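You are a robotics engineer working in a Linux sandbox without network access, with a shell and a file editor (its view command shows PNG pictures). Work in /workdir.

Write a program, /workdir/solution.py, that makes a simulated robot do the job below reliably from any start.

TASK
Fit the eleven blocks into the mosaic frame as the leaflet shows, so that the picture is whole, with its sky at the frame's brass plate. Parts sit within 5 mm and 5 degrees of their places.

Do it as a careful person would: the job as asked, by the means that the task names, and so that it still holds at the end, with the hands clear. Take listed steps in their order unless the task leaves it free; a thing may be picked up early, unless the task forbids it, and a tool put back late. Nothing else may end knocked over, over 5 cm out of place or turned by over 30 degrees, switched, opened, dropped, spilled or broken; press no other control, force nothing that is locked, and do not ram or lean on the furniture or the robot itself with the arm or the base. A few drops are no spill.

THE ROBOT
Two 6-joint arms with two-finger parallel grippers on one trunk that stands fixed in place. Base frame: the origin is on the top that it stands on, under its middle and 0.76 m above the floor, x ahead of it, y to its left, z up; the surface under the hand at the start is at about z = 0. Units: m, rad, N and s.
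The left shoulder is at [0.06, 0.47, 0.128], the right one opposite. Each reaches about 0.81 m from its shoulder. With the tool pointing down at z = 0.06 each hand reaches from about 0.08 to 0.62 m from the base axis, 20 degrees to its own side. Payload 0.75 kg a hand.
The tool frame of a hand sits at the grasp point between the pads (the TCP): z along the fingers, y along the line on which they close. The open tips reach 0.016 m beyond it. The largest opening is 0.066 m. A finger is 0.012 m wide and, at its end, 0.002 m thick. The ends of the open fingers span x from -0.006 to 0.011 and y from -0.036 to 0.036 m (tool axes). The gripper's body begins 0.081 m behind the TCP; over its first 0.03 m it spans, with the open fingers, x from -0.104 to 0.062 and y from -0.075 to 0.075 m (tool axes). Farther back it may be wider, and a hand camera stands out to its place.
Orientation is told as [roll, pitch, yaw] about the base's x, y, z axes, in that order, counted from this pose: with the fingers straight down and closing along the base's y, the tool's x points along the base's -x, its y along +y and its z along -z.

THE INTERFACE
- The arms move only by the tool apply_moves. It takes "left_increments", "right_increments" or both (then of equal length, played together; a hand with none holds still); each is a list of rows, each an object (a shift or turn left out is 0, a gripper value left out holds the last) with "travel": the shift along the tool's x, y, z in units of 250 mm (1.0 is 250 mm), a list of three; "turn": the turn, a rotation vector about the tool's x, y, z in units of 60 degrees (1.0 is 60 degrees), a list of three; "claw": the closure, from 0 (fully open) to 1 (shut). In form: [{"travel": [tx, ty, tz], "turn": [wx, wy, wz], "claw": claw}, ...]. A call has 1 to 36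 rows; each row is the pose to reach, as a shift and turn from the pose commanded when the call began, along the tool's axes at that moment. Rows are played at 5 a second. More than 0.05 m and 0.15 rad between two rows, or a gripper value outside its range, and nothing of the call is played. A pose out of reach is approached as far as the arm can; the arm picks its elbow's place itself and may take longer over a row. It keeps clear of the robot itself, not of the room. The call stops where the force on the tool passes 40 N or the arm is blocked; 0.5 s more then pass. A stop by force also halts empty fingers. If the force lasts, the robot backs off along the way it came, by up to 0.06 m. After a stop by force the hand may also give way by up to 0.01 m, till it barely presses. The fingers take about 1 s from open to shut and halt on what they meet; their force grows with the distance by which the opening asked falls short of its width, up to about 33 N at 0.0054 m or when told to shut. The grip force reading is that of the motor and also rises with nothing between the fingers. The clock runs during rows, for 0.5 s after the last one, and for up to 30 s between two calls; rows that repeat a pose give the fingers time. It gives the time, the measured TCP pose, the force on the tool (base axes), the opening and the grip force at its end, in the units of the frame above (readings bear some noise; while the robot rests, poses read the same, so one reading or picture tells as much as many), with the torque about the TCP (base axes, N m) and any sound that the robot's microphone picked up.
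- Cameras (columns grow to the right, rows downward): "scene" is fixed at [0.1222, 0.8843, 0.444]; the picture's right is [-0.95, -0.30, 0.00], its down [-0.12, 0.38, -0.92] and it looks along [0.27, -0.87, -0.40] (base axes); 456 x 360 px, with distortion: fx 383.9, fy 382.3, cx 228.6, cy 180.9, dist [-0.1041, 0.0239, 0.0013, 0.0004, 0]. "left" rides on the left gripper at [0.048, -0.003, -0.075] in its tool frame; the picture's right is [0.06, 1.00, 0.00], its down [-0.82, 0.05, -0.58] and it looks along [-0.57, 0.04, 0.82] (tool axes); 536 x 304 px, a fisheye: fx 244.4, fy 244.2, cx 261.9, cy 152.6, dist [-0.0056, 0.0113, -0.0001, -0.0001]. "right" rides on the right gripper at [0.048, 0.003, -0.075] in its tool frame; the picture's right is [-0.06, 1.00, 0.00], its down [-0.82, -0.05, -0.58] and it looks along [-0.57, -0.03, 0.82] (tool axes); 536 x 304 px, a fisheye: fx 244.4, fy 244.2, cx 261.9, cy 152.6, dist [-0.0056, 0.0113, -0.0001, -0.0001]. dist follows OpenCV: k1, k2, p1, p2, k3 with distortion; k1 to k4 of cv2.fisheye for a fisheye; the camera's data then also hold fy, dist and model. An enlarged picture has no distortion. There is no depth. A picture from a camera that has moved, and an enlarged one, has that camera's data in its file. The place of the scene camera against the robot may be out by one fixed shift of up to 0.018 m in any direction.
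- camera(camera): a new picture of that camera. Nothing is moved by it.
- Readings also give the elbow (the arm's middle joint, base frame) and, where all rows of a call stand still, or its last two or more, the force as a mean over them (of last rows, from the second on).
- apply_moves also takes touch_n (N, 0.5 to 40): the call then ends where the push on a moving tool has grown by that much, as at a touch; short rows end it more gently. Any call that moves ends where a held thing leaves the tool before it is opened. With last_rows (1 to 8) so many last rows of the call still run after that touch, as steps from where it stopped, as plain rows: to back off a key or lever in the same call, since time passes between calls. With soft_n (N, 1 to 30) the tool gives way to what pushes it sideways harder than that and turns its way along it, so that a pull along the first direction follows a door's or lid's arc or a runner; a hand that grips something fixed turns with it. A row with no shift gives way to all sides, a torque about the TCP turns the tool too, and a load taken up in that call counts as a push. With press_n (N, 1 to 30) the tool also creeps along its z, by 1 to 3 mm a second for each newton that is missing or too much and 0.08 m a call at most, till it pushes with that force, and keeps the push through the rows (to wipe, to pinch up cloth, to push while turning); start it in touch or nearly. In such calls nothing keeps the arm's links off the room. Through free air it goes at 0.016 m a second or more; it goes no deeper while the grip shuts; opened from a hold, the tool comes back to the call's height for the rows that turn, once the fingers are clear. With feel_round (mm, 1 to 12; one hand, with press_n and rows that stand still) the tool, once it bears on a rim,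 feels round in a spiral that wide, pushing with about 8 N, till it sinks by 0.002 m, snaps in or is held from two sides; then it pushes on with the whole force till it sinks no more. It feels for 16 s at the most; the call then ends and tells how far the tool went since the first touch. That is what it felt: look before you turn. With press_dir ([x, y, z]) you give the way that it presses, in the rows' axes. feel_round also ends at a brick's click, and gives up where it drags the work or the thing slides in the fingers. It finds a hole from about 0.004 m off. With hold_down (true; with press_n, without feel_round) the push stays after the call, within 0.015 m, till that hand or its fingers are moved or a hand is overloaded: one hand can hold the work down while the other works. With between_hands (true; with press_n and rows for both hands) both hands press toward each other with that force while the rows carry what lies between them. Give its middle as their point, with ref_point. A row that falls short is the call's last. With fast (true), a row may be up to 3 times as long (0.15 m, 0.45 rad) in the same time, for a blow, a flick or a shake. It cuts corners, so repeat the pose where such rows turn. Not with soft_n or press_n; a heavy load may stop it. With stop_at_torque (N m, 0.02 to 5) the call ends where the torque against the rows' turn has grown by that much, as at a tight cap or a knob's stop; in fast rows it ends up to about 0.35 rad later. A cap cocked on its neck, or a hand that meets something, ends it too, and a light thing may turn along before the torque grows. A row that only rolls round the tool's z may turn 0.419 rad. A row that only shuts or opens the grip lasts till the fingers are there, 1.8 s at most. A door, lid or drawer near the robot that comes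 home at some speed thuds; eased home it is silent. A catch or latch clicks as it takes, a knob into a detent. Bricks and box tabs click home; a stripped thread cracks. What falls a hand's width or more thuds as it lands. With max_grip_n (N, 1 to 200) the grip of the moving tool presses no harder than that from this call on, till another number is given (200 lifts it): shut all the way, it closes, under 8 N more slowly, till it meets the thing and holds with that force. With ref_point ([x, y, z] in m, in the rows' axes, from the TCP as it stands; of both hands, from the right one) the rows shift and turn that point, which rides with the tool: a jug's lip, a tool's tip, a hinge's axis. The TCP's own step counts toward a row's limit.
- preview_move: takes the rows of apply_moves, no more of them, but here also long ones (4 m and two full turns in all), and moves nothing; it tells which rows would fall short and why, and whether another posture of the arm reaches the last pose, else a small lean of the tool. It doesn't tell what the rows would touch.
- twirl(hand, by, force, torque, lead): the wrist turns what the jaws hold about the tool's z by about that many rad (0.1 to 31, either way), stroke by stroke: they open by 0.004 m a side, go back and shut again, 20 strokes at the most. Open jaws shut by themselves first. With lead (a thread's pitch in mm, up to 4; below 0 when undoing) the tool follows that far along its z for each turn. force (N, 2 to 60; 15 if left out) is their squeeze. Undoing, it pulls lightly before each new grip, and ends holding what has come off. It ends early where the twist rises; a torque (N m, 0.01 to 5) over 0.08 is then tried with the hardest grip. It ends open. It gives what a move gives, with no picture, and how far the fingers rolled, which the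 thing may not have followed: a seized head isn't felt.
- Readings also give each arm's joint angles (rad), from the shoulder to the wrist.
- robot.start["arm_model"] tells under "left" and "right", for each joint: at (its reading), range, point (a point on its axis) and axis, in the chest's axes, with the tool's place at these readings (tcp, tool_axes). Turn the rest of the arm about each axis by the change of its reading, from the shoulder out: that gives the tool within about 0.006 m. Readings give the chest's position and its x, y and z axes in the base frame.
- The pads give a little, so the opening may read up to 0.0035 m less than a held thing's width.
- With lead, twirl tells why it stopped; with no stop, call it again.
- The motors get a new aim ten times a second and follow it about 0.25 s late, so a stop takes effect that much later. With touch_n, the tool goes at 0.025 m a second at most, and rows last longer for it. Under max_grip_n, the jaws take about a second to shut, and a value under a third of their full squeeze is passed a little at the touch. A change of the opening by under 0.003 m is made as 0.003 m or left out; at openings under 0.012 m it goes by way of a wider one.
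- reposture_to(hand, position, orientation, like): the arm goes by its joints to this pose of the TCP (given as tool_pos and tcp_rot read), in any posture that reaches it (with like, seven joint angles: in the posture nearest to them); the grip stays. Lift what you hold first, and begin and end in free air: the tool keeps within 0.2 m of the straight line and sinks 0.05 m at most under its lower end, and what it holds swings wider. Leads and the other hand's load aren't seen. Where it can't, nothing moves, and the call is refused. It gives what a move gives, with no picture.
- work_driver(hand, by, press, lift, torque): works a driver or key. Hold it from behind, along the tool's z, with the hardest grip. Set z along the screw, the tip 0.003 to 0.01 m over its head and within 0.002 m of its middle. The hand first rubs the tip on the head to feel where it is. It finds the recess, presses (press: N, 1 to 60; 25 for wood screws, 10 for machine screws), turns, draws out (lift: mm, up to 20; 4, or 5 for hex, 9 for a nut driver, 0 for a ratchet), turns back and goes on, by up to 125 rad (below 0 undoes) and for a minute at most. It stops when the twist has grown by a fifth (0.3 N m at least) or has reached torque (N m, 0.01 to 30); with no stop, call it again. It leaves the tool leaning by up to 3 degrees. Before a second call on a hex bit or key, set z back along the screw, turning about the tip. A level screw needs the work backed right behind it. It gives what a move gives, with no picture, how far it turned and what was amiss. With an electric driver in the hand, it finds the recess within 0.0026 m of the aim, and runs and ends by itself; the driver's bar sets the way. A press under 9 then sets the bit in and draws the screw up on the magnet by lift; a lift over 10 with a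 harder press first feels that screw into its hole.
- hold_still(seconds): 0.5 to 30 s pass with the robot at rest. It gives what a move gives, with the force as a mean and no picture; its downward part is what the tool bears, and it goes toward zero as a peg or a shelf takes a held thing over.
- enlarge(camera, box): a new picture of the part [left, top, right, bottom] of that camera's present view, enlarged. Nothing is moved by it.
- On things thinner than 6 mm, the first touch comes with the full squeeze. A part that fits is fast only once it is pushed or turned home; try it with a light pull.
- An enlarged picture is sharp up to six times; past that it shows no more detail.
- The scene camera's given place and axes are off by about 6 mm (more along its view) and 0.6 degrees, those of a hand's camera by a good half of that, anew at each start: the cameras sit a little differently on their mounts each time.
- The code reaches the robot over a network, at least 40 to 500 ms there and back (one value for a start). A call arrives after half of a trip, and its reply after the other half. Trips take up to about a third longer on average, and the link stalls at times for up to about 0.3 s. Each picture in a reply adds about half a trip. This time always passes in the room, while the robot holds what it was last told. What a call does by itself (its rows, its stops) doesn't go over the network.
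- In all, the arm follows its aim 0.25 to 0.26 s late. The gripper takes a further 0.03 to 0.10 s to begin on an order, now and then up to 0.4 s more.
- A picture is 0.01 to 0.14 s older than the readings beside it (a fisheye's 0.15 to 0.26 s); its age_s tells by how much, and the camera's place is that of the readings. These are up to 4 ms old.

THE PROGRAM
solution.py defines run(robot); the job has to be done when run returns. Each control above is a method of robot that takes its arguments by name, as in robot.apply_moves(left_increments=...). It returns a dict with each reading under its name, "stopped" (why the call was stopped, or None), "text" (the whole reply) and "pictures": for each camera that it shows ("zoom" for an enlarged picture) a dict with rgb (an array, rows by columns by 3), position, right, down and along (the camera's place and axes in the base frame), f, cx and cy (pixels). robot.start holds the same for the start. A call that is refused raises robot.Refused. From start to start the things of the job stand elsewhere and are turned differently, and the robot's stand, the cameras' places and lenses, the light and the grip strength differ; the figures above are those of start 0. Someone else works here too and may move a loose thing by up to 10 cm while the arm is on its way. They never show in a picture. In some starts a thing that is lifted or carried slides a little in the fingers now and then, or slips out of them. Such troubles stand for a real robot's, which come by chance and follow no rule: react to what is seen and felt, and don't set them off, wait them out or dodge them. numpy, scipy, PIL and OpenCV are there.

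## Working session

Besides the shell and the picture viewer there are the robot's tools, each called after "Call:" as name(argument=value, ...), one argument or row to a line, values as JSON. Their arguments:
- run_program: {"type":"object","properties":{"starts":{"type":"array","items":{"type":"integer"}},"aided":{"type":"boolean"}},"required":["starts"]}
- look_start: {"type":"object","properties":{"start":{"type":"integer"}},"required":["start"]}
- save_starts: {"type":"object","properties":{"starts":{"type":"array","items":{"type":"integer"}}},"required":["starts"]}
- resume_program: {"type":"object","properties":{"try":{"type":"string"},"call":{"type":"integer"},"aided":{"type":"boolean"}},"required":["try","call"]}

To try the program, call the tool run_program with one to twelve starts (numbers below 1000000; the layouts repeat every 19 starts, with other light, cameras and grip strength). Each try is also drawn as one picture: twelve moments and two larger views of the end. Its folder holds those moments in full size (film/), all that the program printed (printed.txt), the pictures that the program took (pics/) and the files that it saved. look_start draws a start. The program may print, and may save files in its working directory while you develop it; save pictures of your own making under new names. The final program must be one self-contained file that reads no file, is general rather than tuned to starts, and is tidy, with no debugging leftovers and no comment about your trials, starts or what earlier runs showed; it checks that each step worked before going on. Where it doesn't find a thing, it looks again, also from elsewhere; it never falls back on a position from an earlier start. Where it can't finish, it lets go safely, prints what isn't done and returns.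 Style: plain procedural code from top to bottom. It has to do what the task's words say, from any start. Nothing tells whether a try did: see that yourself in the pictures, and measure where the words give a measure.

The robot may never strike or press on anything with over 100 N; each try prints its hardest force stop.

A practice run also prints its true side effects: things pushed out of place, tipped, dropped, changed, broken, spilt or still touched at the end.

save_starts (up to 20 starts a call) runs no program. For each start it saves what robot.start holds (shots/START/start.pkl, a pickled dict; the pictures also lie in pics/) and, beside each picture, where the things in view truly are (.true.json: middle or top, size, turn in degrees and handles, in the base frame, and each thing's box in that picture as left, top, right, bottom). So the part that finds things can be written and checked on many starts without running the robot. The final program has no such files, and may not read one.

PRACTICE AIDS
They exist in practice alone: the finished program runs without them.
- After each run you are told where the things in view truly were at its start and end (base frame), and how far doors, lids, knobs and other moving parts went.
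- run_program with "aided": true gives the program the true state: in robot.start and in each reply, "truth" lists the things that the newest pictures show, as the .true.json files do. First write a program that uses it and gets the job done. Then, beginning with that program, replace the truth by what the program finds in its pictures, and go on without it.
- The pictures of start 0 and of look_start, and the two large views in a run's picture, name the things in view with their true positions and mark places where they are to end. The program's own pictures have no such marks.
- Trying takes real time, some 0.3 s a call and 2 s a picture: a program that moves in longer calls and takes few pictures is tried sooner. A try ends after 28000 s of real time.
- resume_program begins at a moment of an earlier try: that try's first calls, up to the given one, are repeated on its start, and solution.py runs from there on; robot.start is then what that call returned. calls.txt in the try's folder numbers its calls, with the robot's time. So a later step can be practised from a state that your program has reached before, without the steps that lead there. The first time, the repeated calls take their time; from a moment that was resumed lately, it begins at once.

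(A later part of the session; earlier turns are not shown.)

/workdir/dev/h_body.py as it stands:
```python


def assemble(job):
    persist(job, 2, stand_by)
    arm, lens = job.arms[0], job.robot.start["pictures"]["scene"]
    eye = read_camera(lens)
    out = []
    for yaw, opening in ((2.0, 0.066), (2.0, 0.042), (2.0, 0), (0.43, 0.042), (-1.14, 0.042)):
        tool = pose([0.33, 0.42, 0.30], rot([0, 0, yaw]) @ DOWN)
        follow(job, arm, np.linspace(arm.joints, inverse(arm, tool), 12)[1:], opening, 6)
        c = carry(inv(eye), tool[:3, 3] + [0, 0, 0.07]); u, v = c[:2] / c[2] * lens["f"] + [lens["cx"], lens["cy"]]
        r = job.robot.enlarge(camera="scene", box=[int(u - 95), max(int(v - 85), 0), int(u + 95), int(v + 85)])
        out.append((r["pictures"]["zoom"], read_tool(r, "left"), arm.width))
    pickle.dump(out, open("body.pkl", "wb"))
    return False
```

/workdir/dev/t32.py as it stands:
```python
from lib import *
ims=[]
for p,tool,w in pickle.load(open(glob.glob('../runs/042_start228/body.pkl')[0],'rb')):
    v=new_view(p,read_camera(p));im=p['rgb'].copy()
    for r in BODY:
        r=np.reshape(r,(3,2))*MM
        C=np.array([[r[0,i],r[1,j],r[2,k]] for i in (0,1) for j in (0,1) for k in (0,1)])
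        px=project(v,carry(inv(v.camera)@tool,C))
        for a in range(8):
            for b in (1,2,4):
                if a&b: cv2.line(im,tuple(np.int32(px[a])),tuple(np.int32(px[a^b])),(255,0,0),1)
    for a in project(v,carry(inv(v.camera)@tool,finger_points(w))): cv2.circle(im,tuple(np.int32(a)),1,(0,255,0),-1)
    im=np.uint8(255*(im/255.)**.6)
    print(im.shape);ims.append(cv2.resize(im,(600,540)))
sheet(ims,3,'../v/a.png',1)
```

```bash
cd /workdir && cat src/g_task.py
```

```text
# ---------------------------------------------------------------- handling the blocks

# Where each block is pushed once it is in, east and north of its place in millimetres. That lies
# beyond what it then touches, so the blocks close up and those to come have all the room there is.
SNUG = {"S": (-4, 4), "h": (-5, 4), "m": (-6, 4), "c": (-7, -2), "T": (-4, -2), "k": (4, 4),
        "P": (5, 5), "N": (-5, 5), "Z": (0, 5), "L": (2, 5), "B": (-4, 4)}
# The blocks that go in between two others, with the one to their west and the one to their east.
BETWEEN = {"P": "mk", "N": "Tm", "Z": "NP"}


def pick(job, arm, key, grip):
    """Close in on the block, looking twice on the way, take it and lift it."""
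    job.tried.append((key, grip.tool))
    make_way(job, arm)
    go(job, arm, job.blocks[key] @ grip.tool @ pose([0, 0, -0.05]), grip.opening)
    for back, reach in ((DEPTH + 0.007, 0.012), (0, 0.003)):
        moved = sight_block(job, arm, key, reach)
        scene, tool = scenery(job, job.blocks), job.blocks[key] @ grip.tool
        if moved > reach + 0.002 or pick_cost(job, arm, scene, tool, grip, 0.0012) == np.inf:
            raise Setback("the %s block lies differently than was thought" % NAMES[key])
        if back:
            straight(job, arm, tool @ pose([0, 0, -back]))
    leeway = np.clip(distance(carry(tool, finger_points(grip.opening)), scene.low) / 3, 0.0008, 0.0015)
    settle(job, arm, tool @ pose([0, 0, -DEPTH - 0.004]), TIP, leeway, 3)
    inch(job, arm, tool @ pose([0, 0, -0.004]), TIP, leeway)
    settle(job, arm, tool, TIP, leeway)
    say(job, "  at grip", mm(gap(tool @ pose(TIP), tool_of(job, arm) @ pose(TIP))))  #D
    if miss(job, arm, tool, TIP)[1] > 0.0047 - grip.least:
        raise Setback("the fingers did not get down beside the %s block" % NAMES[key])
    set_fingers(job, arm, 0)
    if abs(arm.width - grip.width + 0.0015) > 0.004:
        set_fingers(job, arm, grip.opening)
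        raise Setback("the fingers missed the %s block" % NAMES[key])
    arm.held, arm.hold = key, inv(squared(inv(job.blocks.pop(key)) @ tool_of(job, arm)))
    arm.hold[1, 3] -= carry(arm.hold @ grip.tool, TIP)[1]
    straight(job, arm, shifted(tool, [0, 0, 0.025]))
    sight_load(job, arm)
    job.tried.pop()


def withdraw(job, arm, key, reach):
    """Lift the hand off the block and see where the block has come to lie."""
    above = shifted(tool_of(job, arm), [0, 0, 0.025])
    inch(job, arm, shifted(above, [0, 0, -0.013]), TIP, 0.001)
    straight(job, arm, above, rest=0)
    back = above @ pose([0, 0, -0.02])
    clear = strain(job, arm, scenery(job, job.blocks), [back], finger_points(WIDEST), 0.002) < np.inf
    straight(job, arm, back if clear else above, opening=WIDEST, rest=5 if arm.width < EMPTY else 3)
    sight_block(job, arm, key, reach)


def let_go(job, arm):
    """Stop pushing, open the fingers a little and withdraw."""
    key = arm.held
    job.blocks[key], arm.held = resting(job, key, tool_of(job, arm) @ arm.hold), None
    arm.way = np.zeros(6)
    play(job, arm, [arm.joints - lag(arm, arm.joints, arm.way)] * 3, min(arm.width + PLAY + 0.002, WIDEST))
    withdraw(job, arm, key, 0.006)


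def drag(job, key, move):
    """Press the closed fingertips lightly on the block's top and draw it along."""
    arm, before = move.arm, carry(job.blocks[key], move.spot)
    make_way(job, arm)
    go(job, arm, move.tool @ pose([0, 0, -0.05]), WIDEST)
    moved = sight_block(job, arm, key, 0.012)
    tool = move.tool = shifted(move.tool, carry(job.blocks[key], move.spot) - before)
    postures, made = trace(job, key, move)
    if moved > 0.014 or not postures:
        raise Setback("the %s block lies differently than was thought" % NAMES[key])
    set_fingers(job, arm, 0)
    straight(job, arm, shifted(tool, [0, 0, 0.008]))
    settle(job, arm, shifted(tool, [0, 0, 0.005]), TIP, 0.0015, 2)
    follow(job, arm, np.linspace(arm.joints, postures[0], 4)[1:])
    say(job, "  pressed", mm(gap(tool @ pose(TIP), tool_of(job, arm) @ pose(TIP))), job.reply[arm.name + "_wrist_force"])  #D
    follow(job, arm, postures[1:])
    say(job, "  dragged", mm(made), mm(gap(tool @ pose(TIP), tool_of(job, arm) @ pose(TIP))), job.reply[arm.name + "_wrist_force"])  #D
    if np.linalg.norm(made) > 0.02:
        job.blocks[key] = shifted(job.blocks[key], made)
    withdraw(job, arm, key, 0.012)


def foot_of(arm):
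    return carry(arm.hold, [0, 0, -THICK])


def let_fall(job, arm):
    """Open the fingers and draw them away behind the block, which is then to be looked for."""
    key, tool = arm.held, tool_of(job, arm)
    place = tool @ arm.hold
    take_view(job, arm); say(job, "  before", mm(carry(place, block_points(key))[:, 2].min()), job.off(key, place))  #D
    job.lost[key], arm.held = place[:3, 3], None
    set_fingers(job, arm, min(arm.width + 0.012, WIDEST))
    take_view(job, arm); say(job, "  opened", job.off(key, place))  #D
    straight(job, arm, shifted(tool, [*-0.03 * place[:2, 2], 0.008]))
    take_view(job, arm); say(job, "  drawn", job.off(key, place))  #D
    straight(job, arm, shifted(tool_of(job, arm), [0, 0, 0.025]))


def set_down(job, arm, tool):
    """Put the held block down where it is when the tool has this pose."""
    place = tool @ arm.hold
    go(job, arm, shifted(tool, [0, 0, HOVER]))
    sight_load(job, arm)
    straight(job, arm, shifted(place, [0, 0, 0.007]) @ inv(arm.hold))
    sink(job, arm, place @ inv(arm.hold), foot_of(arm), 0.004, 0)
    if is_upright(inv(arm.hold)):
        let_go(job, arm)
    else:
        let_fall(job, arm)


def put_aside(job, arm):
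    """Set the held block down on the nearest free place, else where it is."""
    key, tool, scene = arm.held, tool_of(job, arm), scenery(job, job.blocks)
    grip, load = new_grip(TIP, np.eye(3), arm.width, 0), load_of(key, arm.hold, arm.width)
    for stage in stages(job, key, scene, [tool @ arm.hold]):
        goal = release(key, stage, inv(arm.hold))
        if pick_cost(job, arm, scene, goal, grip) < 0.5 and route(job, arm, scene, tool, shifted(goal, [0, 0, HOVER]), load):
            break
    else:
        goal = resting(job, key, tool @ arm.hold) @ inv(arm.hold)
    set_down(job, arm, goal)


# ---------------------------------------------------------------- fitting a block

def near_home(job, key, east, north, up, yaw=0):
    """The block's pose in the room when it is this far from its place."""
    return job.mosaic @ home(key) @ pose([east, north, up], [0, 0, yaw])


def offset(job, key):
    """How far the block lies from its place: east, north, up and turns about these."""
    return gap(home(key), inv(job.mosaic) @ job.blocks[key])


def inward_of(key):
    """The way, east and north, that leads the block away from the rims that it lies against."""
    rows, columns = np.nonzero(TILING == key)
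    return np.array([int(0 in columns) - int(6 in columns), int(5 in rows) - int(0 in rows)])


def entry(job, key):
    """East, north and yaw at which the block best passes between its neighbours, its room there and the tightest way."""
    solids = np.vstack([boxes(GROUND)] + [block_boxes(other, job.blocks[other]) for other in job.seated])
    points = at_height(np.vstack([outline(key), walk(outline(key), 0.003)[0]]), -THICK / 2)
    liked = np.r_[3.5 * inward_of(key), 0]

    def room(shift):
        return distances(carry(near_home(job, key, *shift[:2] * MM, 0, shift[2] / 50), points), solids) / MM

    best = minimize(lambda shift: np.exp(-room(shift) / 0.7).sum() + 0.03 * ((shift - liked) ** 2 * [1, 1, 4]).sum(),
                    np.zeros(3), method="Powell").x
    tightest = min(np.eye(3)[:2], key=lambda way: max(room(best + 1.5 * way).min(), room(best - 1.5 * way).min()))
    return best * [MM, MM, 1 / 50], room(best).min() * MM, tightest


def sight_both(job, arm):
    """Look at the held block and the frame; gives the height of the block's highest corner over the floor."""
    view = sight_load(job, arm)
    if view is None:
        raise Setback("the %s block is not seen in the hand" % NAMES[arm.held])
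    job.frame_seen = sight_frame(job, arm, view)
    if not job.frame_seen: say(job, "SETBACK", "(frame not seen)")  #D
    say(job, "   NOW", mm(gap(home(arm.held) @ pose([0, 0, -THICK]), inv(job.mosaic) @ tool_of(job, arm) @ arm.hold @ pose([0, 0, -THICK]))), "off", job.off(arm.held, tool_of(job, arm) @ arm.hold))  #D
    return carry(tool_of(job, arm) @ arm.hold, at_height(outline(arm.held), -THICK))[:, 2].max() - FLOOR_Z


def pass_neighbours(job, arm, attempt):
    """Lower the held block's foot between the blocks that lie in the frame; gives east, north and yaw."""
    key = arm.held
    for height in (0.005, None):
        sight_both(job, arm)
        if height and not job.frame_seen and attempt == 0:
            trace_frame(job)
            raise Setback("the frame is not where it was")
        shift, room, tightest = entry(job, key)
        leeway = np.clip(room / 2, 0.0007, 0.002)
        say(job, "  entry", mm(shift), "room", mm(room), tightest)  #D
        shift[:2] += 0.0007 * (attempt > 1) * np.array([np.cos(2.4 * attempt), np.sin(2.4 * attempt)])
        tool = near_home(job, key, *shift[:2], THICK, shift[2]) @ inv(arm.hold)
        if height:
            settle(job, arm, raised(arm, tool, height), foot_of(arm), max(leeway, 0.001))
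    if not sink(job, arm, tool, foot_of(arm), leeway, 0.005):
        say(job, "  rub")  #D
        rub = [near_home(job, key, *(shift + tightest * size * MM)[:2], THICK - 0.005, shift[2]) @ inv(arm.hold)
               for size in (0, 2.5, -2.5, 3.5, -3.5, 0)]
        follow(job, arm, line(job, arm, rub, 0.002) or [arm.joints])
    if sight_both(job, arm) > THICK - 0.0015 and room < 0.01:
        raise Setback("the %s block caught on a neighbour" % NAMES[key])
    return shift


def pass_rim(job, arm, attempt, east, north, yaw):
    """Push the held block clear of the rim, which is lower, and take it down as far as the fingers can go."""
    key, inward = arm.held, inward_of(arm.held)
    east, north = np.where(inward, np.maximum((2.5 + min(attempt, 3) / 2) * MM, inward * [east, north]) * inward, [east, north])
    tool = near_home(job, key, east, north, RIM_Z - FLOOR_Z, 0 if inward.any() else yaw) @ inv(arm.hold)
    fingers, scene = carry(inv(arm.hold), finger_points(arm.width + PLAY + 0.003)), scenery(job, job.blocks)
    rise = next((z for z in np.arange(0.002, 0.012, 0.0005)
                 if distance(carry(near_home(job, key, 0, 0, z), fingers), scene.low) > 0), 0.012)
    say(job, "  rise", mm(rise))  #D
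    sink(job, arm, tool, foot_of(arm), 0.0015, RIM_Z - FLOOR_Z - rise)
    if sight_both(job, arm) > max(rise + 0.004, 0.008):
        raise Setback("the %s block caught on the rim" % NAMES[key])
    return rise


def insert(job, arm):
    key = arm.held
    attempt, job.attempts[key] = job.attempts[key], job.attempts[key] + 1
    go(job, arm, near_home(job, key, 0, 0, HOVER) @ inv(arm.hold))
    rise = pass_rim(job, arm, attempt, *pass_neighbours(job, arm, attempt))
    settle(job, arm, near_home(job, key, *np.array(SNUG[key]) * MM, rise) @ inv(arm.hold), foot_of(arm), 0.0015, 3)
    let_go(job, arm)


def make_room(job, key):
    """If the two blocks that this one goes between lie close, draw one of them aside; tells whether it did."""
    if key not in BETWEEN or job.shoves[key] > job.attempts[key] // 2 + 1:
        return False
    cells = [CELLS[other][np.argmin(np.linalg.norm(CELLS[other] + gap(home(key), home(other))[:2], axis=1))]
             for other in BETWEEN[key]]
    west, east = (offset(job, other)[0] - offset(job, other)[5] * cell[1] for other, cell in zip(BETWEEN[key], cells))
    say(job, "  between", mm(west), mm(east))  #D
    if east - west > 0.0015:
        return False
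    job.shoves[key] += 1
    which = int(east + west < 0)
    shift = job.mosaic[:3, 0] * ((0.008 - east) if which else (-0.008 - west))
    move = stroke(job, BETWEEN[key][which], [cells[which]], [shift])
    if move:
        drag(job, BETWEEN[key][which], move)
    return bool(move)


def is_seated(job, key):
    off, top = offset(job, key), carry(job.blocks[key], at_height(outline(key), 0))[:, 2].max()
    if np.hypot(*off[:2]) < 0.05 and key not in job.seated: say(job, "SEAT", key, mm(off), mm(top - SEAT_Z))  #D
    return is_nearly_seated(job, key) and np.hypot(*off[:2]) < 0.007 and abs(off[5]) < 0.08 and top < SEAT_Z + 0.0035


def is_nearly_seated(job, key):
    off = offset(job, key)
    return np.hypot(*off[:2]) < 0.014 and abs(off[5]) < 0.2 and off[2] < 0.013 and tilt_of(job.blocks[key]) < ASKEW


def press_home(job, key):
    """A stroke that presses on the block where it stands highest and draws it to its place, or None."""
    spots = sorted(SPOTS[key], key=lambda spot: -round(carry(job.blocks[key], [*spot, 0])[2] / 0.004))
    shift = np.r_[0.004 * inward_of(key) - offset(job, key)[:2], -max(offset(job, key)[2], 0) / 2]
    return stroke(job, key, spots[:3], [job.mosaic[:3, :3] @ shift])


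# ---------------------------------------------------------------- the job

def take_on(job, key, arm, grip, stage):
    """Carry out a plan: take the block and put it down on its way, or fit it."""
    pick(job, arm, key, grip)
    if stage is not None:
        set_down(job, arm, release(key, stage, inv(arm.hold)))
    elif can_seat(job, arm):
        insert(job, arm)


def draw_out(job, key):
    """If the furniture keeps the fingers from the block, get it into the open; tells whether no more is to be done."""
    for arm in job.arms:
        if arm.held:
            put_aside(job, arm)
    if not search(job, [key], job.lost.get(key)) or can_grip(job, key, job.blocks[key], {}, np.inf):
        return True
    steps = plan(job, key) if tilt_of(job.blocks[key]) > TILTED else None
    move = None if steps else way_out(job, key)
    if steps:
        take_on(job, key, *steps)
    elif move:
        drag(job, key, move)
    return not steps and not move


def carry_on(job, arm, key):
    """Go on with the block that a hand still holds: try again to fit it, or put it down to take it anew."""
    if sight_load(job, arm) and arm.held == key and job.attempts[key] % 4 < 3 and can_seat(job, arm):
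        insert(job, arm)
    else:
        job.attempts[arm.held] += 1
        put_aside(job, arm)


def move_on(job, key):
    """Fit a loose block, or do what has to come first: make room for it, draw it along or put it somewhere handier."""
    nearly = is_nearly_seated(job, key)
    if not nearly and make_room(job, key):
        return
    job.presses[key] += nearly
    steps = None if nearly and job.presses[key] % 3 else plan(job, key)
    if steps:
        take_on(job, key, *steps)
        return
    move = press_home(job, key) if nearly else way_out(job, key)
    if move is None:
        forget(job, key)
        raise Setback("the %s block can be neither gripped nor drawn" % NAMES[key])
    drag(job, key, move)


def waiting(job):
    return [key for key in NAMES if key not in job.seated]


def advance(job, key):
    """Take the block that is due one step on; tells whether it is due no longer."""
    for arm in job.arms:
        if arm.held:
            carry_on(job, arm, key)
            return False
    if not search(job, [key], job.lost.get(key)):
        raise Setback("the %s block was not found" % NAMES[key])
    if is_nearly_seated(job, key) and not is_seated(job, key):
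        inspect(job, [key])
    if key in job.blocks and is_seated(job, key):
        job.seated.append(key)
    elif key in job.blocks and waiting(job)[0] == key:
        move_on(job, key)
    return waiting(job)[:1] != [key]


def check_whole(job):
    """Look over the finished picture, one half with each hand; only blocks that lie flat in place stay seated."""
    keys = sorted(job.seated, key=lambda key: job.blocks[key][1, 3])
    for half in (keys[:6], keys[6:]):
        half = [key for key in half if key in job.blocks]
        inspect(job, half)
        job.seated += [key for key in half if key in job.blocks and is_seated(job, key)]
    return not waiting(job)


def stand_by(job):
    """Bring both hands to their own sides, where their moves begin."""
    for arm in job.arms:
        reposture(job, arm, parked(arm))
    return True


def clear_hand(job, arm):
    if arm.held:
        put_aside(job, arm)
    park(job, arm)
    return True


def recover(job):
    """After a setback, get the hands clear and note a block that has left them."""
    for arm in job.arms:
        tool = tool_of(job, arm)
        back_off(job, arm)
        if arm.held and arm.width < EMPTY:
            job.lost[arm.held], arm.held = (tool @ arm.hold)[:3, 3], None


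def persist(job, tries, step, *subject):
    """Repeat a step till it tells that it is done, recovering from whatever goes wrong; tells whether it got done."""
    for _ in range(tries):
        try:
            if job.shaken:
                recover(job)
            job.shaken = False
            if step(job, *subject):
                return True
        except Exception as trouble:
            say(job, "SETBACK", trouble if isinstance(trouble, Setback) else __import__("traceback").format_exc())  #D
            job.shaken, job.trouble = True, str(trouble)
    return False


def assemble(job):
    """Do the job; tells whether the picture was seen to be whole."""
    if not persist(job, 2, stand_by):
        return False
    for arm in job.arms:
        if not persist(job, 3, calibrate, arm):
            return False
    persist(job, 2, search, list(NAMES))
    for key in NAMES:
        persist(job, 6, draw_out, key)
    for _ in range(4 * len(NAMES)):
        if not waiting(job):
            if persist(job, 1, check_whole):
                return True
        elif not persist(job, 16, advance, waiting(job)[0]):
            return False
    return False


def run(robot):
    job = SimpleNamespace(
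        robot=robot, arms=[new_arm(robot.start, "left", 1), new_arm(robot.start, "right", -1)],
        room=pose([0.33, -0.04, 0]), mosaic=np.eye(4), frame_seen=False,
        doubt=np.diag([0.1, 0.1, 0.001, 0.001, 0.001, 0.02] + ([0.04] * 5 + [0.06]) * 2) ** 2,
        blocks={}, seated=[], lost={}, tried=[], attempts=Counter(), shoves=Counter(), presses=Counter(),
        shaken=False, trouble="none")
    debug(job)  #D
    whole = assemble(job)
    for arm in job.arms:
        if not persist(job, 3, clear_hand, arm):
            print("Not done: the %s hand is not clear." % arm.name)
    if whole:
        print("The picture is whole.")
    else:
        print("Not done: the picture was not seen whole. Blocks not in place: %s. Last trouble: %s."
              % (", ".join(NAMES[key] for key in waiting(job)) or "none", job.trouble))
    say(job, "END", "".join(job.seated), worst(job)); pickle.dump(job.log, open("log.pkl", "wb"))  #D
```

```bash
cd /workdir && sed -i 's/read_tool(r, "left")/links(arm, arm.joints)[-1]/' dev/h_body.py && ./build.sh && cat dev/h_body.py >> solution.py && cat src/e_look.py && cat src/0_debug.py && cat dev/lib.py
```

```text
2160 lines
# ---------------------------------------------------------------- looking

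SURE, LIKELY, POSSIBLE, FAINT = 0.7, 0.6, 0.5, 0.4
SEATED_SLACK = np.array([0.001, 0.001, 0.0002, 0.003, 0.003, 0.02])
LEVEL_SLACK = np.array([0.005, 0.005, 0.005, 0.004, 0.004, 0.1])
TILTED_SLACK = np.array([0.005, 0.005, 0.0007, 0.004, 0.004, 0.02])
HELD_SLACK = np.array([0.003, 0.003, 0.003, 0.02, 0.02, 0.03])


def take_view(job, arm):
    """An enlarged picture from the hand, without the fingers and what lies outside the camera's own picture."""
    lens = job.robot.start["pictures"][arm.name]
    rows = len(lens["rgb"])
    box = [int(lens["cx"] - 165), 0, int(lens["cx"] + 165), rows]
    picture = job.robot.enlarge(camera=arm.name, box=box)["pictures"]["zoom"]
    arm.joints = inverse(arm, read_camera(picture) @ inv(arm.told_mount))
    view = new_view(picture, tool_of(job, arm) @ arm.mount)
    hide_fingers(view, arm.mount, arm.width)
    v, u = (np.indices(view.hidden.shape) - view.centre[::-1, None, None]) / view.f
    slant = np.hypot(u, v) + 1e-9
    view.hidden[np.abs(lens["cy"] + lens["f"] * np.arctan(slant) * v / slant - rows / 2) > rows / 2] = 1
    job.calls += 1; view.entry = dict(tag="view", call=job.calls, hand=arm.name, picture=picture, camera=view.camera, mount=arm.mount, width=arm.width, joints=arm.joints, offsets=arm.offsets, room=job.room, held=arm.held, hold=arm.hold, blocks=dict(job.blocks), seated=list(job.seated), truth=job.truth(), found={}); job.log.append(view.entry)  #D
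    return view


def viewpoint(target, angles, back):
    return pose(target, Rotation.from_euler("xyz", angles).as_matrix() @ DOWN) @ pose([0, 0, -back])


def covers_of(job, key):
    return {other: job.blocks[other] for other in job.blocks if other != key}


def sight_frame(job, arm, view, reaches=(0.004, 0.012)):
    """Find the camera's place from the frame and the blocks in it, and theirs in turn; tells whether it could."""
    covers = {key: job.blocks[key] for key in job.blocks if key not in job.seated}
    if arm.held:
        covers[arm.held] = tool_of(job, arm) @ arm.hold
    places = dict({key: levelled(job.blocks[key], SEAT_Z) for key in job.seated}, frame=job.mosaic)
    slacks = dict({key: SEATED_SLACK for key in job.seated}, frame=FIXED)
    results = []
    for reach in reaches:
        pixels = reach * view.f / (1.2 * (view.camera[2, 3] - SEAT_Z))
        results.append(fit(view, places, slacks, np.r_[np.geomspace(max(pixels, 6), 3, 6), 2.5],
                           reach * np.array([0.7, 0.7, 0.7, 3, 3, 3]), covers=covers))
        if results[-1].agreement > SURE:
            break
    result = max(results, key=lambda each: each.agreement)
    say(job, "   frame", *["%.2f" % r.agreement for r in results], round(result.support["frame"][BORDER], 2), round(result.share["frame"], 2), mm(np.diag(result.doubt) ** 0.5), "moved", mm(gap(tool_of(job, arm), result.camera @ inv(arm.mount)))); view.entry["frame_fit"] = result  #D
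    if result.agreement < POSSIBLE:
        return False
    view.camera = result.camera
    learn(job, arm, result.camera @ inv(arm.mount), result.doubt)
    for key in list(job.seated):
        if result.share[key] > 0.25 and result.support[key][PRINT] > POSSIBLE:
            job.blocks[key] = result.places[key]
        elif result.share[key] > 0.6 and max(result.support[key]) < 0.2:
            say(job, "SETBACK", "(%s is gone)" % key)  #D
            forget(job, key)
    return True


def park(job, arm):
    if np.abs(arm.joints - parked(arm)).max() > 0.1:
        go(job, arm, tool_of(job, arm, parked(arm)), None if arm.held else WIDEST)


def make_way(job, arm):
    park(job, job.arms[1 - job.arms.index(arm)])


def look_at(job, arm, target, back):
    """A view of a spot from as nearly above as the arm can get, or None."""
    make_way(job, arm)
    scene, load = scenery(job, job.blocks), finger_points(WIDEST)
    leans = sorted(np.mgrid[-2:3, -2:3].reshape(2, -1).T * 0.22, key=np.linalg.norm)
    for roll, pitch in leans:
        goal = viewpoint(target, [roll, pitch, 0], back)
        joints = posture(job, arm, goal)
        if (joints is not None and (margins(joints) > [0.015, 0.1, 0.18, 0.3, 0.1, 0.1]).all()
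                and min(room_for(job, arm, scene, joints, load)) > 0.015):
            go(job, arm, goal, WIDEST)
            return take_view(job, arm)
    return None


def seek_frame(job, arm):
    """Look for the frame from one spot after another, and the first time for the camera's place on the hand."""
    for x, y in ((-0.07, 0), (-0.12, 0), (-0.07, 0.12), (-0.07, -0.12), (0, 0), (-0.17, 0.1 * arm.side), (-0.05, 0)):
        view = look_at(job, arm, [x, y, FLOOR_Z], 0.2)
        if view is None:
            continue
        mount = find_mount(view, arm.mount, arm.width) if arm.mount is arm.told_mount else None
        if mount is not None:
            say(job, "mount", arm.name, mm(gap(arm.mount, mount)))  #D
            view.camera, arm.mount = tool_of(job, arm) @ mount, mount
            hide_fingers(view, mount, arm.width)
        frame = find_frame(view, np.array([x + 0.07, y, RIM_Z]), 0.25)
        if frame is not None and arm.mount is not arm.told_mount:
            return frame
    raise Setback("the %s camera did not find the frame and its own fingers" % arm.name)


def calibrate(job, arm):
    """Find the frame, and from views of it the errors of the arm's joints."""
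    frame = seek_frame(job, arm)
    job.mosaic = pose(turn=[0, 0, np.round(yaw_of(frame) / (np.pi / 2)) * np.pi / 2])
    learn(job, arm, job.mosaic @ inv(frame) @ tool_of(job, arm), np.diag([0.002] * 3 + [0.007] * 3) ** 2)
    seen = 0
    for x, y, roll, yaw in ((-0.06, 0.05, 0, -1.5), (-0.05, 0, -0.45, 0.9), (0.02, 0.17, 0.2, -1.7)):
        goal = viewpoint([x, y * arm.side, FLOOR_Z], [roll * arm.side, 0, yaw * arm.side], 0.11)
        if route(job, arm, scenery(job, job.blocks), tool_of(job, arm), goal, finger_points(WIDEST)):
            go(job, arm, goal)
            seen += sight_frame(job, arm, take_view(job, arm), (0.012, 0.025))
    say(job, "calibrated", arm.name, seen, mm(arm.offsets), mm(gap(np.eye(4), job.room)))  #D
    return seen > 0


def trace_frame(job):
    """Look for the frame anew and, if it has been moved, note its new place and that of the blocks in it."""
    frame = levelled(seek_frame(job, next(arm for arm in job.arms if not arm.held)), 0)
    if np.linalg.norm(gap(job.mosaic, frame) * [1, 1, 0, 0, 0, 0.1]) > 0.008:
        say(job, "SETBACK", "(frame moved)", mm(gap(job.mosaic, frame)))  #D
        for key in job.seated:
            job.blocks[key] = frame @ inv(job.mosaic) @ job.blocks[key]
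        job.mosaic = frame


def prefer_level(view, key, found, starts, covers):
    """Glare can feign a tilt: gives a level place and its score instead of those found, if it is nearly as good."""
    level = max((track_block(view, key, levelled(start), LEVEL_SLACK, 0.003, covers) for start in starts),
                key=score_of)
    return level if level[1] > found[1] - 0.035 else found


def is_free(job, key, place):
    """Whether nothing else is known to be at this place of the block."""
    scene = scenery(job, covers_of(job, key))
    return distance(carry(place, at_height(CELLS[key], -0.003)), np.vstack([scene.low, scene.tall])) > 0


def look_round(job, arm, key, hints, fallen):
    """Look from all sides at a block that is not level; gives the likeliest place that the hints lead to, and its score."""
    spot, covers = np.r_[carry(hints[0], [0, 0, -THICK / 2])[:2], 0.03], covers_of(job, key)
    views = [look_at(job, arm, spot + [x, y, 0], 0.15) for x, y in ((-0.01, 0), (-0.04, 0.12), (-0.14, 0), (-0.04, -0.12))]
    views = [view for view in views if view]
    if fallen and views:
        hints = hints[:4] + [place for place, _ in find_tumbled(views[0], key, spot, covers)[:8]]
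    found = [triangulate(views, key, place, covers) for place in hints]
    say(job, "round", key, len(views), *["%.2f %s;" % (s, job.off(key, p)) for p, s in sorted(found, key=score_of, reverse=True)[:3]])  #D
    return max(found, key=score_of)


def spot_block(job, arm, view, key, middle, fallen):
    """The block's likeliest place round middle, and its score; one that has fallen may lie high or any way up."""
    place, score = find_block(view, key, middle, 0.22)
    if fallen and score < SURE:
        place, score = max((place, score), find_block(view, key, middle + [0, 0, 0.027], 0.22), key=score_of)
    place = prefer_level(view, key, (place, score), [place], {})[0]
    hints = [place] if score > POSSIBLE and tilt_of(place) > TILTED else []
    if fallen and score < SURE:
        hints += [hint for hint, mark in find_tumbled(view, key, middle - [0.02, 0, 0], covers_of(job, key)) if mark > LIKELY]
    hints = [hint for hint in hints if is_free(job, key, hint)]
    closer = look_round(job, arm, key, hints, fallen) if hints else (place, 0)
    return closer if closer[1] > (POSSIBLE if tilt_of(place) > TILTED else score) else (place, score)


def search(job, keys, near=None):
    """Look over the table, from the given place outward, till these blocks are found; tells whether they are.

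    A doubtful find gets a closer look, and stands only if no view gives a better one and no other block lies there.
    """
    spots = [(x, y, 0.21) for y in (-0.3, 0.3) for x in (-0.07, 0.05)] + [(-0.19, -0.3, 0.21), (0.14, -0.27, 0.28)]
    spots += [(x, y, 0.21) for y in (0.3, -0.1, 0.1, -0.42, 0.42) for x in (-0.2, -0.11, -0.01, 0.08)]
    if near is not None:
        spots = [(near[0] + x, near[1], 0.2) for x in (-0.02, -0.11, 0.06)] + sorted(
            spots, key=lambda spot: np.hypot(spot[0] - near[0], spot[1] - near[1]))
    finds = {key: [] for key in keys}

    def best_find(key):
        return max([find for find in finds[key] if is_free(job, key, find[0])] + [(None, POSSIBLE)], key=score_of)

    for count, (x, y, back) in enumerate(spots):
        wanted = [key for key in keys if key not in job.blocks
                  and best_find(key)[1] < (SURE if count < 5 and near is None else LIKELY)]
        if not wanted:
            break
        arm = job.arms[int(carry(job.room, [x, y, 0])[1] < 0)]
        view = look_at(job, arm, [x, y, 0.03], back)
        for key in wanted if view else ():
            place, score = spot_block(job, arm, view, key, np.array([x + 0.04, y, 0.028]), near is not None)
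            if score > POSSIBLE: say(job, "found" if score > SURE else "doubtful", key, round(score, 2), "off", job.off(key, place)); view.entry["found"][key] = place  #D
            if score > SURE:
                job.blocks[key] = place
            elif score > best_find(key)[1] and is_free(job, key, place):
                finds[key].append((place, score))
                if score < LIKELY:
                    spots.insert(max(count + 1, 4), (place[0, 3] - 0.02, place[1, 3], 0.15))
    for key in sorted(keys, key=lambda key: -best_find(key)[1]):
        if key not in job.blocks and best_find(key)[0] is not None:
            job.blocks[key] = best_find(key)[0]
    return all(key in job.blocks for key in keys)


def locate(job, view, key, reach):
    """A block's place near the one noted, and its score; without its print, one view tells little of height and tilt."""
    before, covers = job.blocks[key], covers_of(job, key)
    found = track_block(view, key, before, reach=reach, covers=covers)
    if tilt_of(before) > TILTED and not shows_print(view, before):
        starts = at_height(np.mgrid[-1:2, -1:2].reshape(2, -1).T * reach / 2, 0)
        kept = max((track_block(view, key, shifted(before, start), TILTED_SLACK, 0.003, covers) for start in starts),
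                   key=score_of)
        if kept[1] > max(found[1] - 0.15, POSSIBLE) or tilt_of(before) > ASKEW:
            return kept
    if found[1] < SURE:
        found = max(found, find_block(view, key, before[:3, 3], 0.12), key=score_of)
    return prefer_level(view, key, found, [found[0], before], covers)


def sight_block(job, arm, key, reach):
    """Look at a block near the hand and note where it and those beside it are now; tells how far it seems moved."""
    view, before = take_view(job, arm), job.blocks[key]
    if np.abs(carry(inv(job.mosaic), before[:3, 3])[:2]).max() < 0.11:
        sight_frame(job, arm, view)
    place, score = locate(job, view, key, reach)
    say(job, "  sight", key, round(score, 2), "moved", mm(gap(before, place)), "off", job.off(key, place)); view.entry["found"][key] = place  #D
    if score < (POSSIBLE if tilt_of(before) < ASKEW else FAINT):
        forget(job, key)
        raise Setback("the %s block is not where it was" % NAMES[key])
    job.blocks[key] = place
    for other, was in covers_of(job, key).items():
        if other not in job.seated and np.linalg.norm(gap(was, place)[:3]) < 0.13:
            now, score = track_block(view, other, was, reach=max(reach, 0.006), covers=covers_of(job, other))
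            if score > SURE:
                job.blocks[other] = now
                view.entry["found"][other] = now  #D
    return np.abs(gap(before, place)[:3]).max()


def forget(job, key):
    job.lost[key] = job.blocks.pop(key)[:3, 3]
    job.seated = [other for other in job.seated if other != key]


def inspect(job, keys):
    """Look at these blocks in the frame from above, with the hand that is nearer."""
    x, y, _ = np.mean([job.blocks[key][:3, 3] for key in keys], 0)
    arm = job.arms[int(carry(job.room, [x, y, 0])[1] < 0)]
    view = look_at(job, arm, [x / 2 - 0.05, y / 2, SEAT_Z], 0.11)
    job.seated = [key for key in job.seated if key not in keys]
    if view is None or not sight_frame(job, arm, view, (0.004, 0.012, 0.025)):
        trace_frame(job)
        raise Setback("the frame is not where it was")
    for key in keys:
        job.blocks[key], score = locate(job, view, key, 0.005)
        say(job, "  inspect", key, round(score, 2), "off", job.off(key, job.blocks[key])); view.entry["found"][key] = job.blocks[key]  #D
        if score < POSSIBLE:
            forget(job, key)


def sight_load(job, arm):
    """Check that the block is still held and note how it sits between the fingers; gives the view if that shows it."""
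    key = arm.held
    if arm.width < EMPTY:
        raise Setback("the %s block has left the hand" % NAMES[key])
    if not is_upright(inv(arm.hold)):
        return None
    view, tool = take_view(job, arm), tool_of(job, arm)
    place, score = track_block(view, key, tool @ arm.hold, HELD_SLACK, 0.003)
    if score < SURE:
        place, score = max([(place, score)] + [
            track_block(view, key, tool @ pose(TIP, [0, pitch, 0]) @ pose([0, 0, 0.003] - TIP) @ arm.hold, reach=0.008)
            for pitch in (0, -0.2, 0.2, -0.45, 0.45)], key=score_of)
    say(job, "   load", key, round(score, 2), "width", arm.width, "slid", mm(gap(arm.hold, inv(tool) @ place)), "off", job.off(key, place)); view.entry["found"][key] = place  #D
    if score < POSSIBLE:
        return None
    arm.hold = inv(tool) @ place
    return view
import pickle, time  #D
def mm(v): return "[" + " ".join("%.1f" % (1000 * a) for a in np.ravel(v)) + "]"  #D
def say(job, *words):  #D
    if not hasattr(job, "log"): return print(*words)  #D
    with open("say.txt", "a") as out: print("%d %.0fs" % (job.calls, job.reply["t"]), *words, file=out)  #D
    if words[0] in ("SETBACK", "END") and tuple(map(str, words)) != getattr(job, "said", None): job.said = tuple(map(str, words)); print(job.calls, *words)  #D
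def debug(job):  #D
    job.log, job.calls, job.reply, robot = [], 0, job.robot.start, job.robot  #D
    last = [robot.start]  #D
    class Spy:  #D
        start, Refused = robot.start, getattr(robot, "Refused", Exception)  #D
        def __getattr__(self, name):  #D
            def call(**args):  #D
                last[0] = getattr(robot, name)(**args); return last[0]  #D
            return call  #D
    job.robot = Spy()  #D
    job.truth = lambda: {t["name"]: t for t in last[0].get("truth", [])}  #D
    def off(key, place):  #D
        t, f = job.truth().get(NAMES[key] + " mosaic block"), {t["name"]: t for t in robot.start.get("truth", [])}.get("mosaic frame")  #D
        if not t or not f or place is None: return "-"  #D
        return mm(carry(place, [0, 0, -0.01]) - t["centre"] + [*f["centre"][:2], 0]) + " yaw %.1f tilt %.1f/%s" % (np.degrees(wrapped(yaw_of(place) - np.radians(t["yaw"]))), np.degrees(tilt_of(place)), t["tilt"])  #D
    job.off = off  #D
def worst(job):  #D
    o = np.array([offset(job, k) for k in job.seated] or [np.zeros(6)])  #D
    return "worst %.1f mm %.1f deg" % (1000 * np.hypot(o[:, 0], o[:, 1]).max(), np.degrees(np.abs(o[:, 5]).max()))  #D
import pickle,time,sys,os,glob
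for _f in sorted(glob.glob('/workdir/src/[a-z]_*.py'))+['/workdir/src/0_debug.py']: exec(compile(open(_f).read(),_f,'exec'))
from ld import load,sheet
campose=read_camera;readpose=read_tool
def draw(im,view,key,place,col,camera=None):
    camera=view.camera if camera is None else camera
    if key in NAMES: cv2.polylines(im,[np.int32(np.clip(project(view,carry(inv(camera)@place,at_height(outline(key),0))),-9999,9999)*16)],True,col,1,cv2.LINE_AA,4)
    else:
        for x,y in ((98.5,84.5),(112.5,98.5)):
            for a in project(view,carry(inv(camera)@place,at_height(walk(rectangle(-x,x,-y,y)*MM,.004)[0],RIM_Z))):cv2.circle(im,tuple(np.int32(np.clip(a,-9,999))),1,col,-1)
def start_of(d): return pickle.load(open('/workdir/shots/%d/start.pkl'%(int(d.split('start')[1])%19),'rb'))
def view_of(e,lens=None):
    v=new_view(e['picture'],e['camera']);hide_fingers(v,e['mount'],e['width'])
    vv,u=(np.indices(v.hidden.shape)-v.centre[::-1,None,None])/v.f;s=np.hypot(u,vv)+1e-9
    v.hidden[np.abs(152.6+244.4*np.arctan(s)*vv/s-152)>152]=1
    return v
MOS=pose(turn=[0,0,-np.pi/2])
def shown(e):
    v=view_of(e);im=e['picture']['rgb'].copy();im[v.hidden>0]//=2
    for k,p in e['found'].items():
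        if p is not None:draw(im,v,k,p,(255,0,255),e['frame_fit'].camera if 'frame_fit' in e and not e['held'] and e.get('frame_ok') else None)
    if 'frame_fit' in e:
        r=e['frame_fit']
        for k,p in r.places.items():draw(im,v,k,p,(0,255,0),r.camera)
    cv2.putText(im,'%d %s %s'%(e['call'],e['hand'],e['held'] or ''),(5,22),0,.7,(255,255,0),2);return im
def job_at(d,call=None):
    L=load(d);st=start_of(d);V=[e for e in L if e['tag']=='view' and (call is None or e['call']<=call)];e=V[-1]
    job=SimpleNamespace(arms=[new_arm(st,'left',1),new_arm(st,'right',-1)],room=e['room'],mosaic=MOS,blocks=dict(e['blocks'],**e['found']),seated=list(e['seated']),tried=[],lost={},attempts=Counter(),shoves=Counter(),presses=Counter())
    for a in job.arms:
        m=[v for v in V if v['hand']==a.name][-1];a.offsets=m['offsets'];a.mount=m['mount'];a.joints=a.command=m['joints'] if m is e else parked(a)
        if m is e: a.held,a.hold,a.width=e['held'],e['hold'],e['width']
    return job
```

Call:
run_program(
  starts=[228],
  aided=true,
)

```text
start 228: the program ran to its end; ended at 37 s after 16 calls; force stops 0; side effects: none; picture: runs/043_start228/film.png
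truly, at the start (base frame, m): square mosaic block middle [0.257, -0.454, 0.01], turned -144.0 degrees; short mosaic block middle [0.407, -0.367, 0.019], turned -175.0 degrees; middling mosaic block middle [0.408, -0.27, 0.019], turned 92.0 degrees; corner mosaic block middle [0.209, -0.289, 0.015], turned -18.0 degrees; hook mosaic block middle [0.311, -0.197, 0.019], turned -89.0 degrees; tee mosaic block middle [0.408, 0.185, 0.019], turned 89.0 degrees; notched mosaic block middle [0.292, 0.273, 0.019], turned -88.0 degrees; thick mosaic block middle [0.408, -0.185, 0.019], turned 91.0 degrees; long mosaic block middle [0.303, 0.411, 0.018], turned 78.0 degrees; zigzag mosaic block middle [0.292, 0.185, 0.019], turned -92.0 degrees; boot mosaic block middle [0.408, 0.273, 0.019], turned 90.0 degrees; drying box door middle [0.501, -0.226, 0.127], turned to 0.0 degrees (shut 0.0, open 110.0); mosaic frame middle [0.35, 0.0, 0.021], turned -90.0 degrees; mosaic work board middle [0.35, 0.0, 0.008], turned -90.0 degrees; mosaic leaflet middle [0.555, 0.18, 0.143], turned -90.0 degrees; drying box knob middle [0.494, -0.404, 0.08], turned to -35.0 degrees (shut -35.0, open 35.0)
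truly, at the end (base frame, m): square mosaic block middle [0.257, -0.454, 0.01], turned -144.0 degrees; short mosaic block middle [0.407, -0.367, 0.019], turned -175.0 degrees; middling mosaic block middle [0.408, -0.27, 0.019], turned 92.0 degrees; corner mosaic block middle [0.209, -0.289, 0.015], turned -18.0 degrees; hook mosaic block middle [0.311, -0.197, 0.019], turned -89.0 degrees; tee mosaic block middle [0.408, 0.185, 0.019], turned 89.0 degrees; notched mosaic block middle [0.292, 0.273, 0.019], turned -88.0 degrees; thick mosaic block middle [0.408, -0.185, 0.019], turned 91.0 degrees; long mosaic block middle [0.303, 0.411, 0.018], turned 78.0 degrees; zigzag mosaic block middle [0.292, 0.185, 0.019], turned -92.0 degrees; boot mosaic block middle [0.408, 0.273, 0.019], turned 90.0 degrees; drying box plug middle [0.42, -0.598, 0.16], turned 180.0 degrees; paint cup middle [0.42, 0.45, 0.03], turned -90.0 degrees; drying box knob middle [0.494, -0.404, 0.08], turned to -35.0 degrees (shut -35.0, open 35.0); drying box door middle [0.501, -0.226, 0.127], turned to 0.0 degrees (shut 0.0, open 110.0); glue bowl middle [0.42, 0.565, 0.021], turned -90.0 degrees
truly, parts that move: drying box door turns from 0 (shut) to 110 (open) degrees: 0 at the start, 0 to 0 on the way, 0 at the end; drying box knob turns from -35 (shut) to 35 (open) degrees: -35 at the start, -35 to -35 on the way, -35 at the end
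Not done: the picture was not seen whole. Blocks not in place: square, short, middling, corner, tee, hook, thick, notched, zigzag, long, boot. Last trouble: none.
11 END  worst 0.0 mm 0.0 deg
```

```bash
cd /workdir/dev && sed -i 's/042_start228/043_start228/' t32.py && python t32.py
```

```text
(360, 456, 3)
(360, 456, 3)
(360, 456, 3)
(360, 456, 3)
(360, 456, 3)
```

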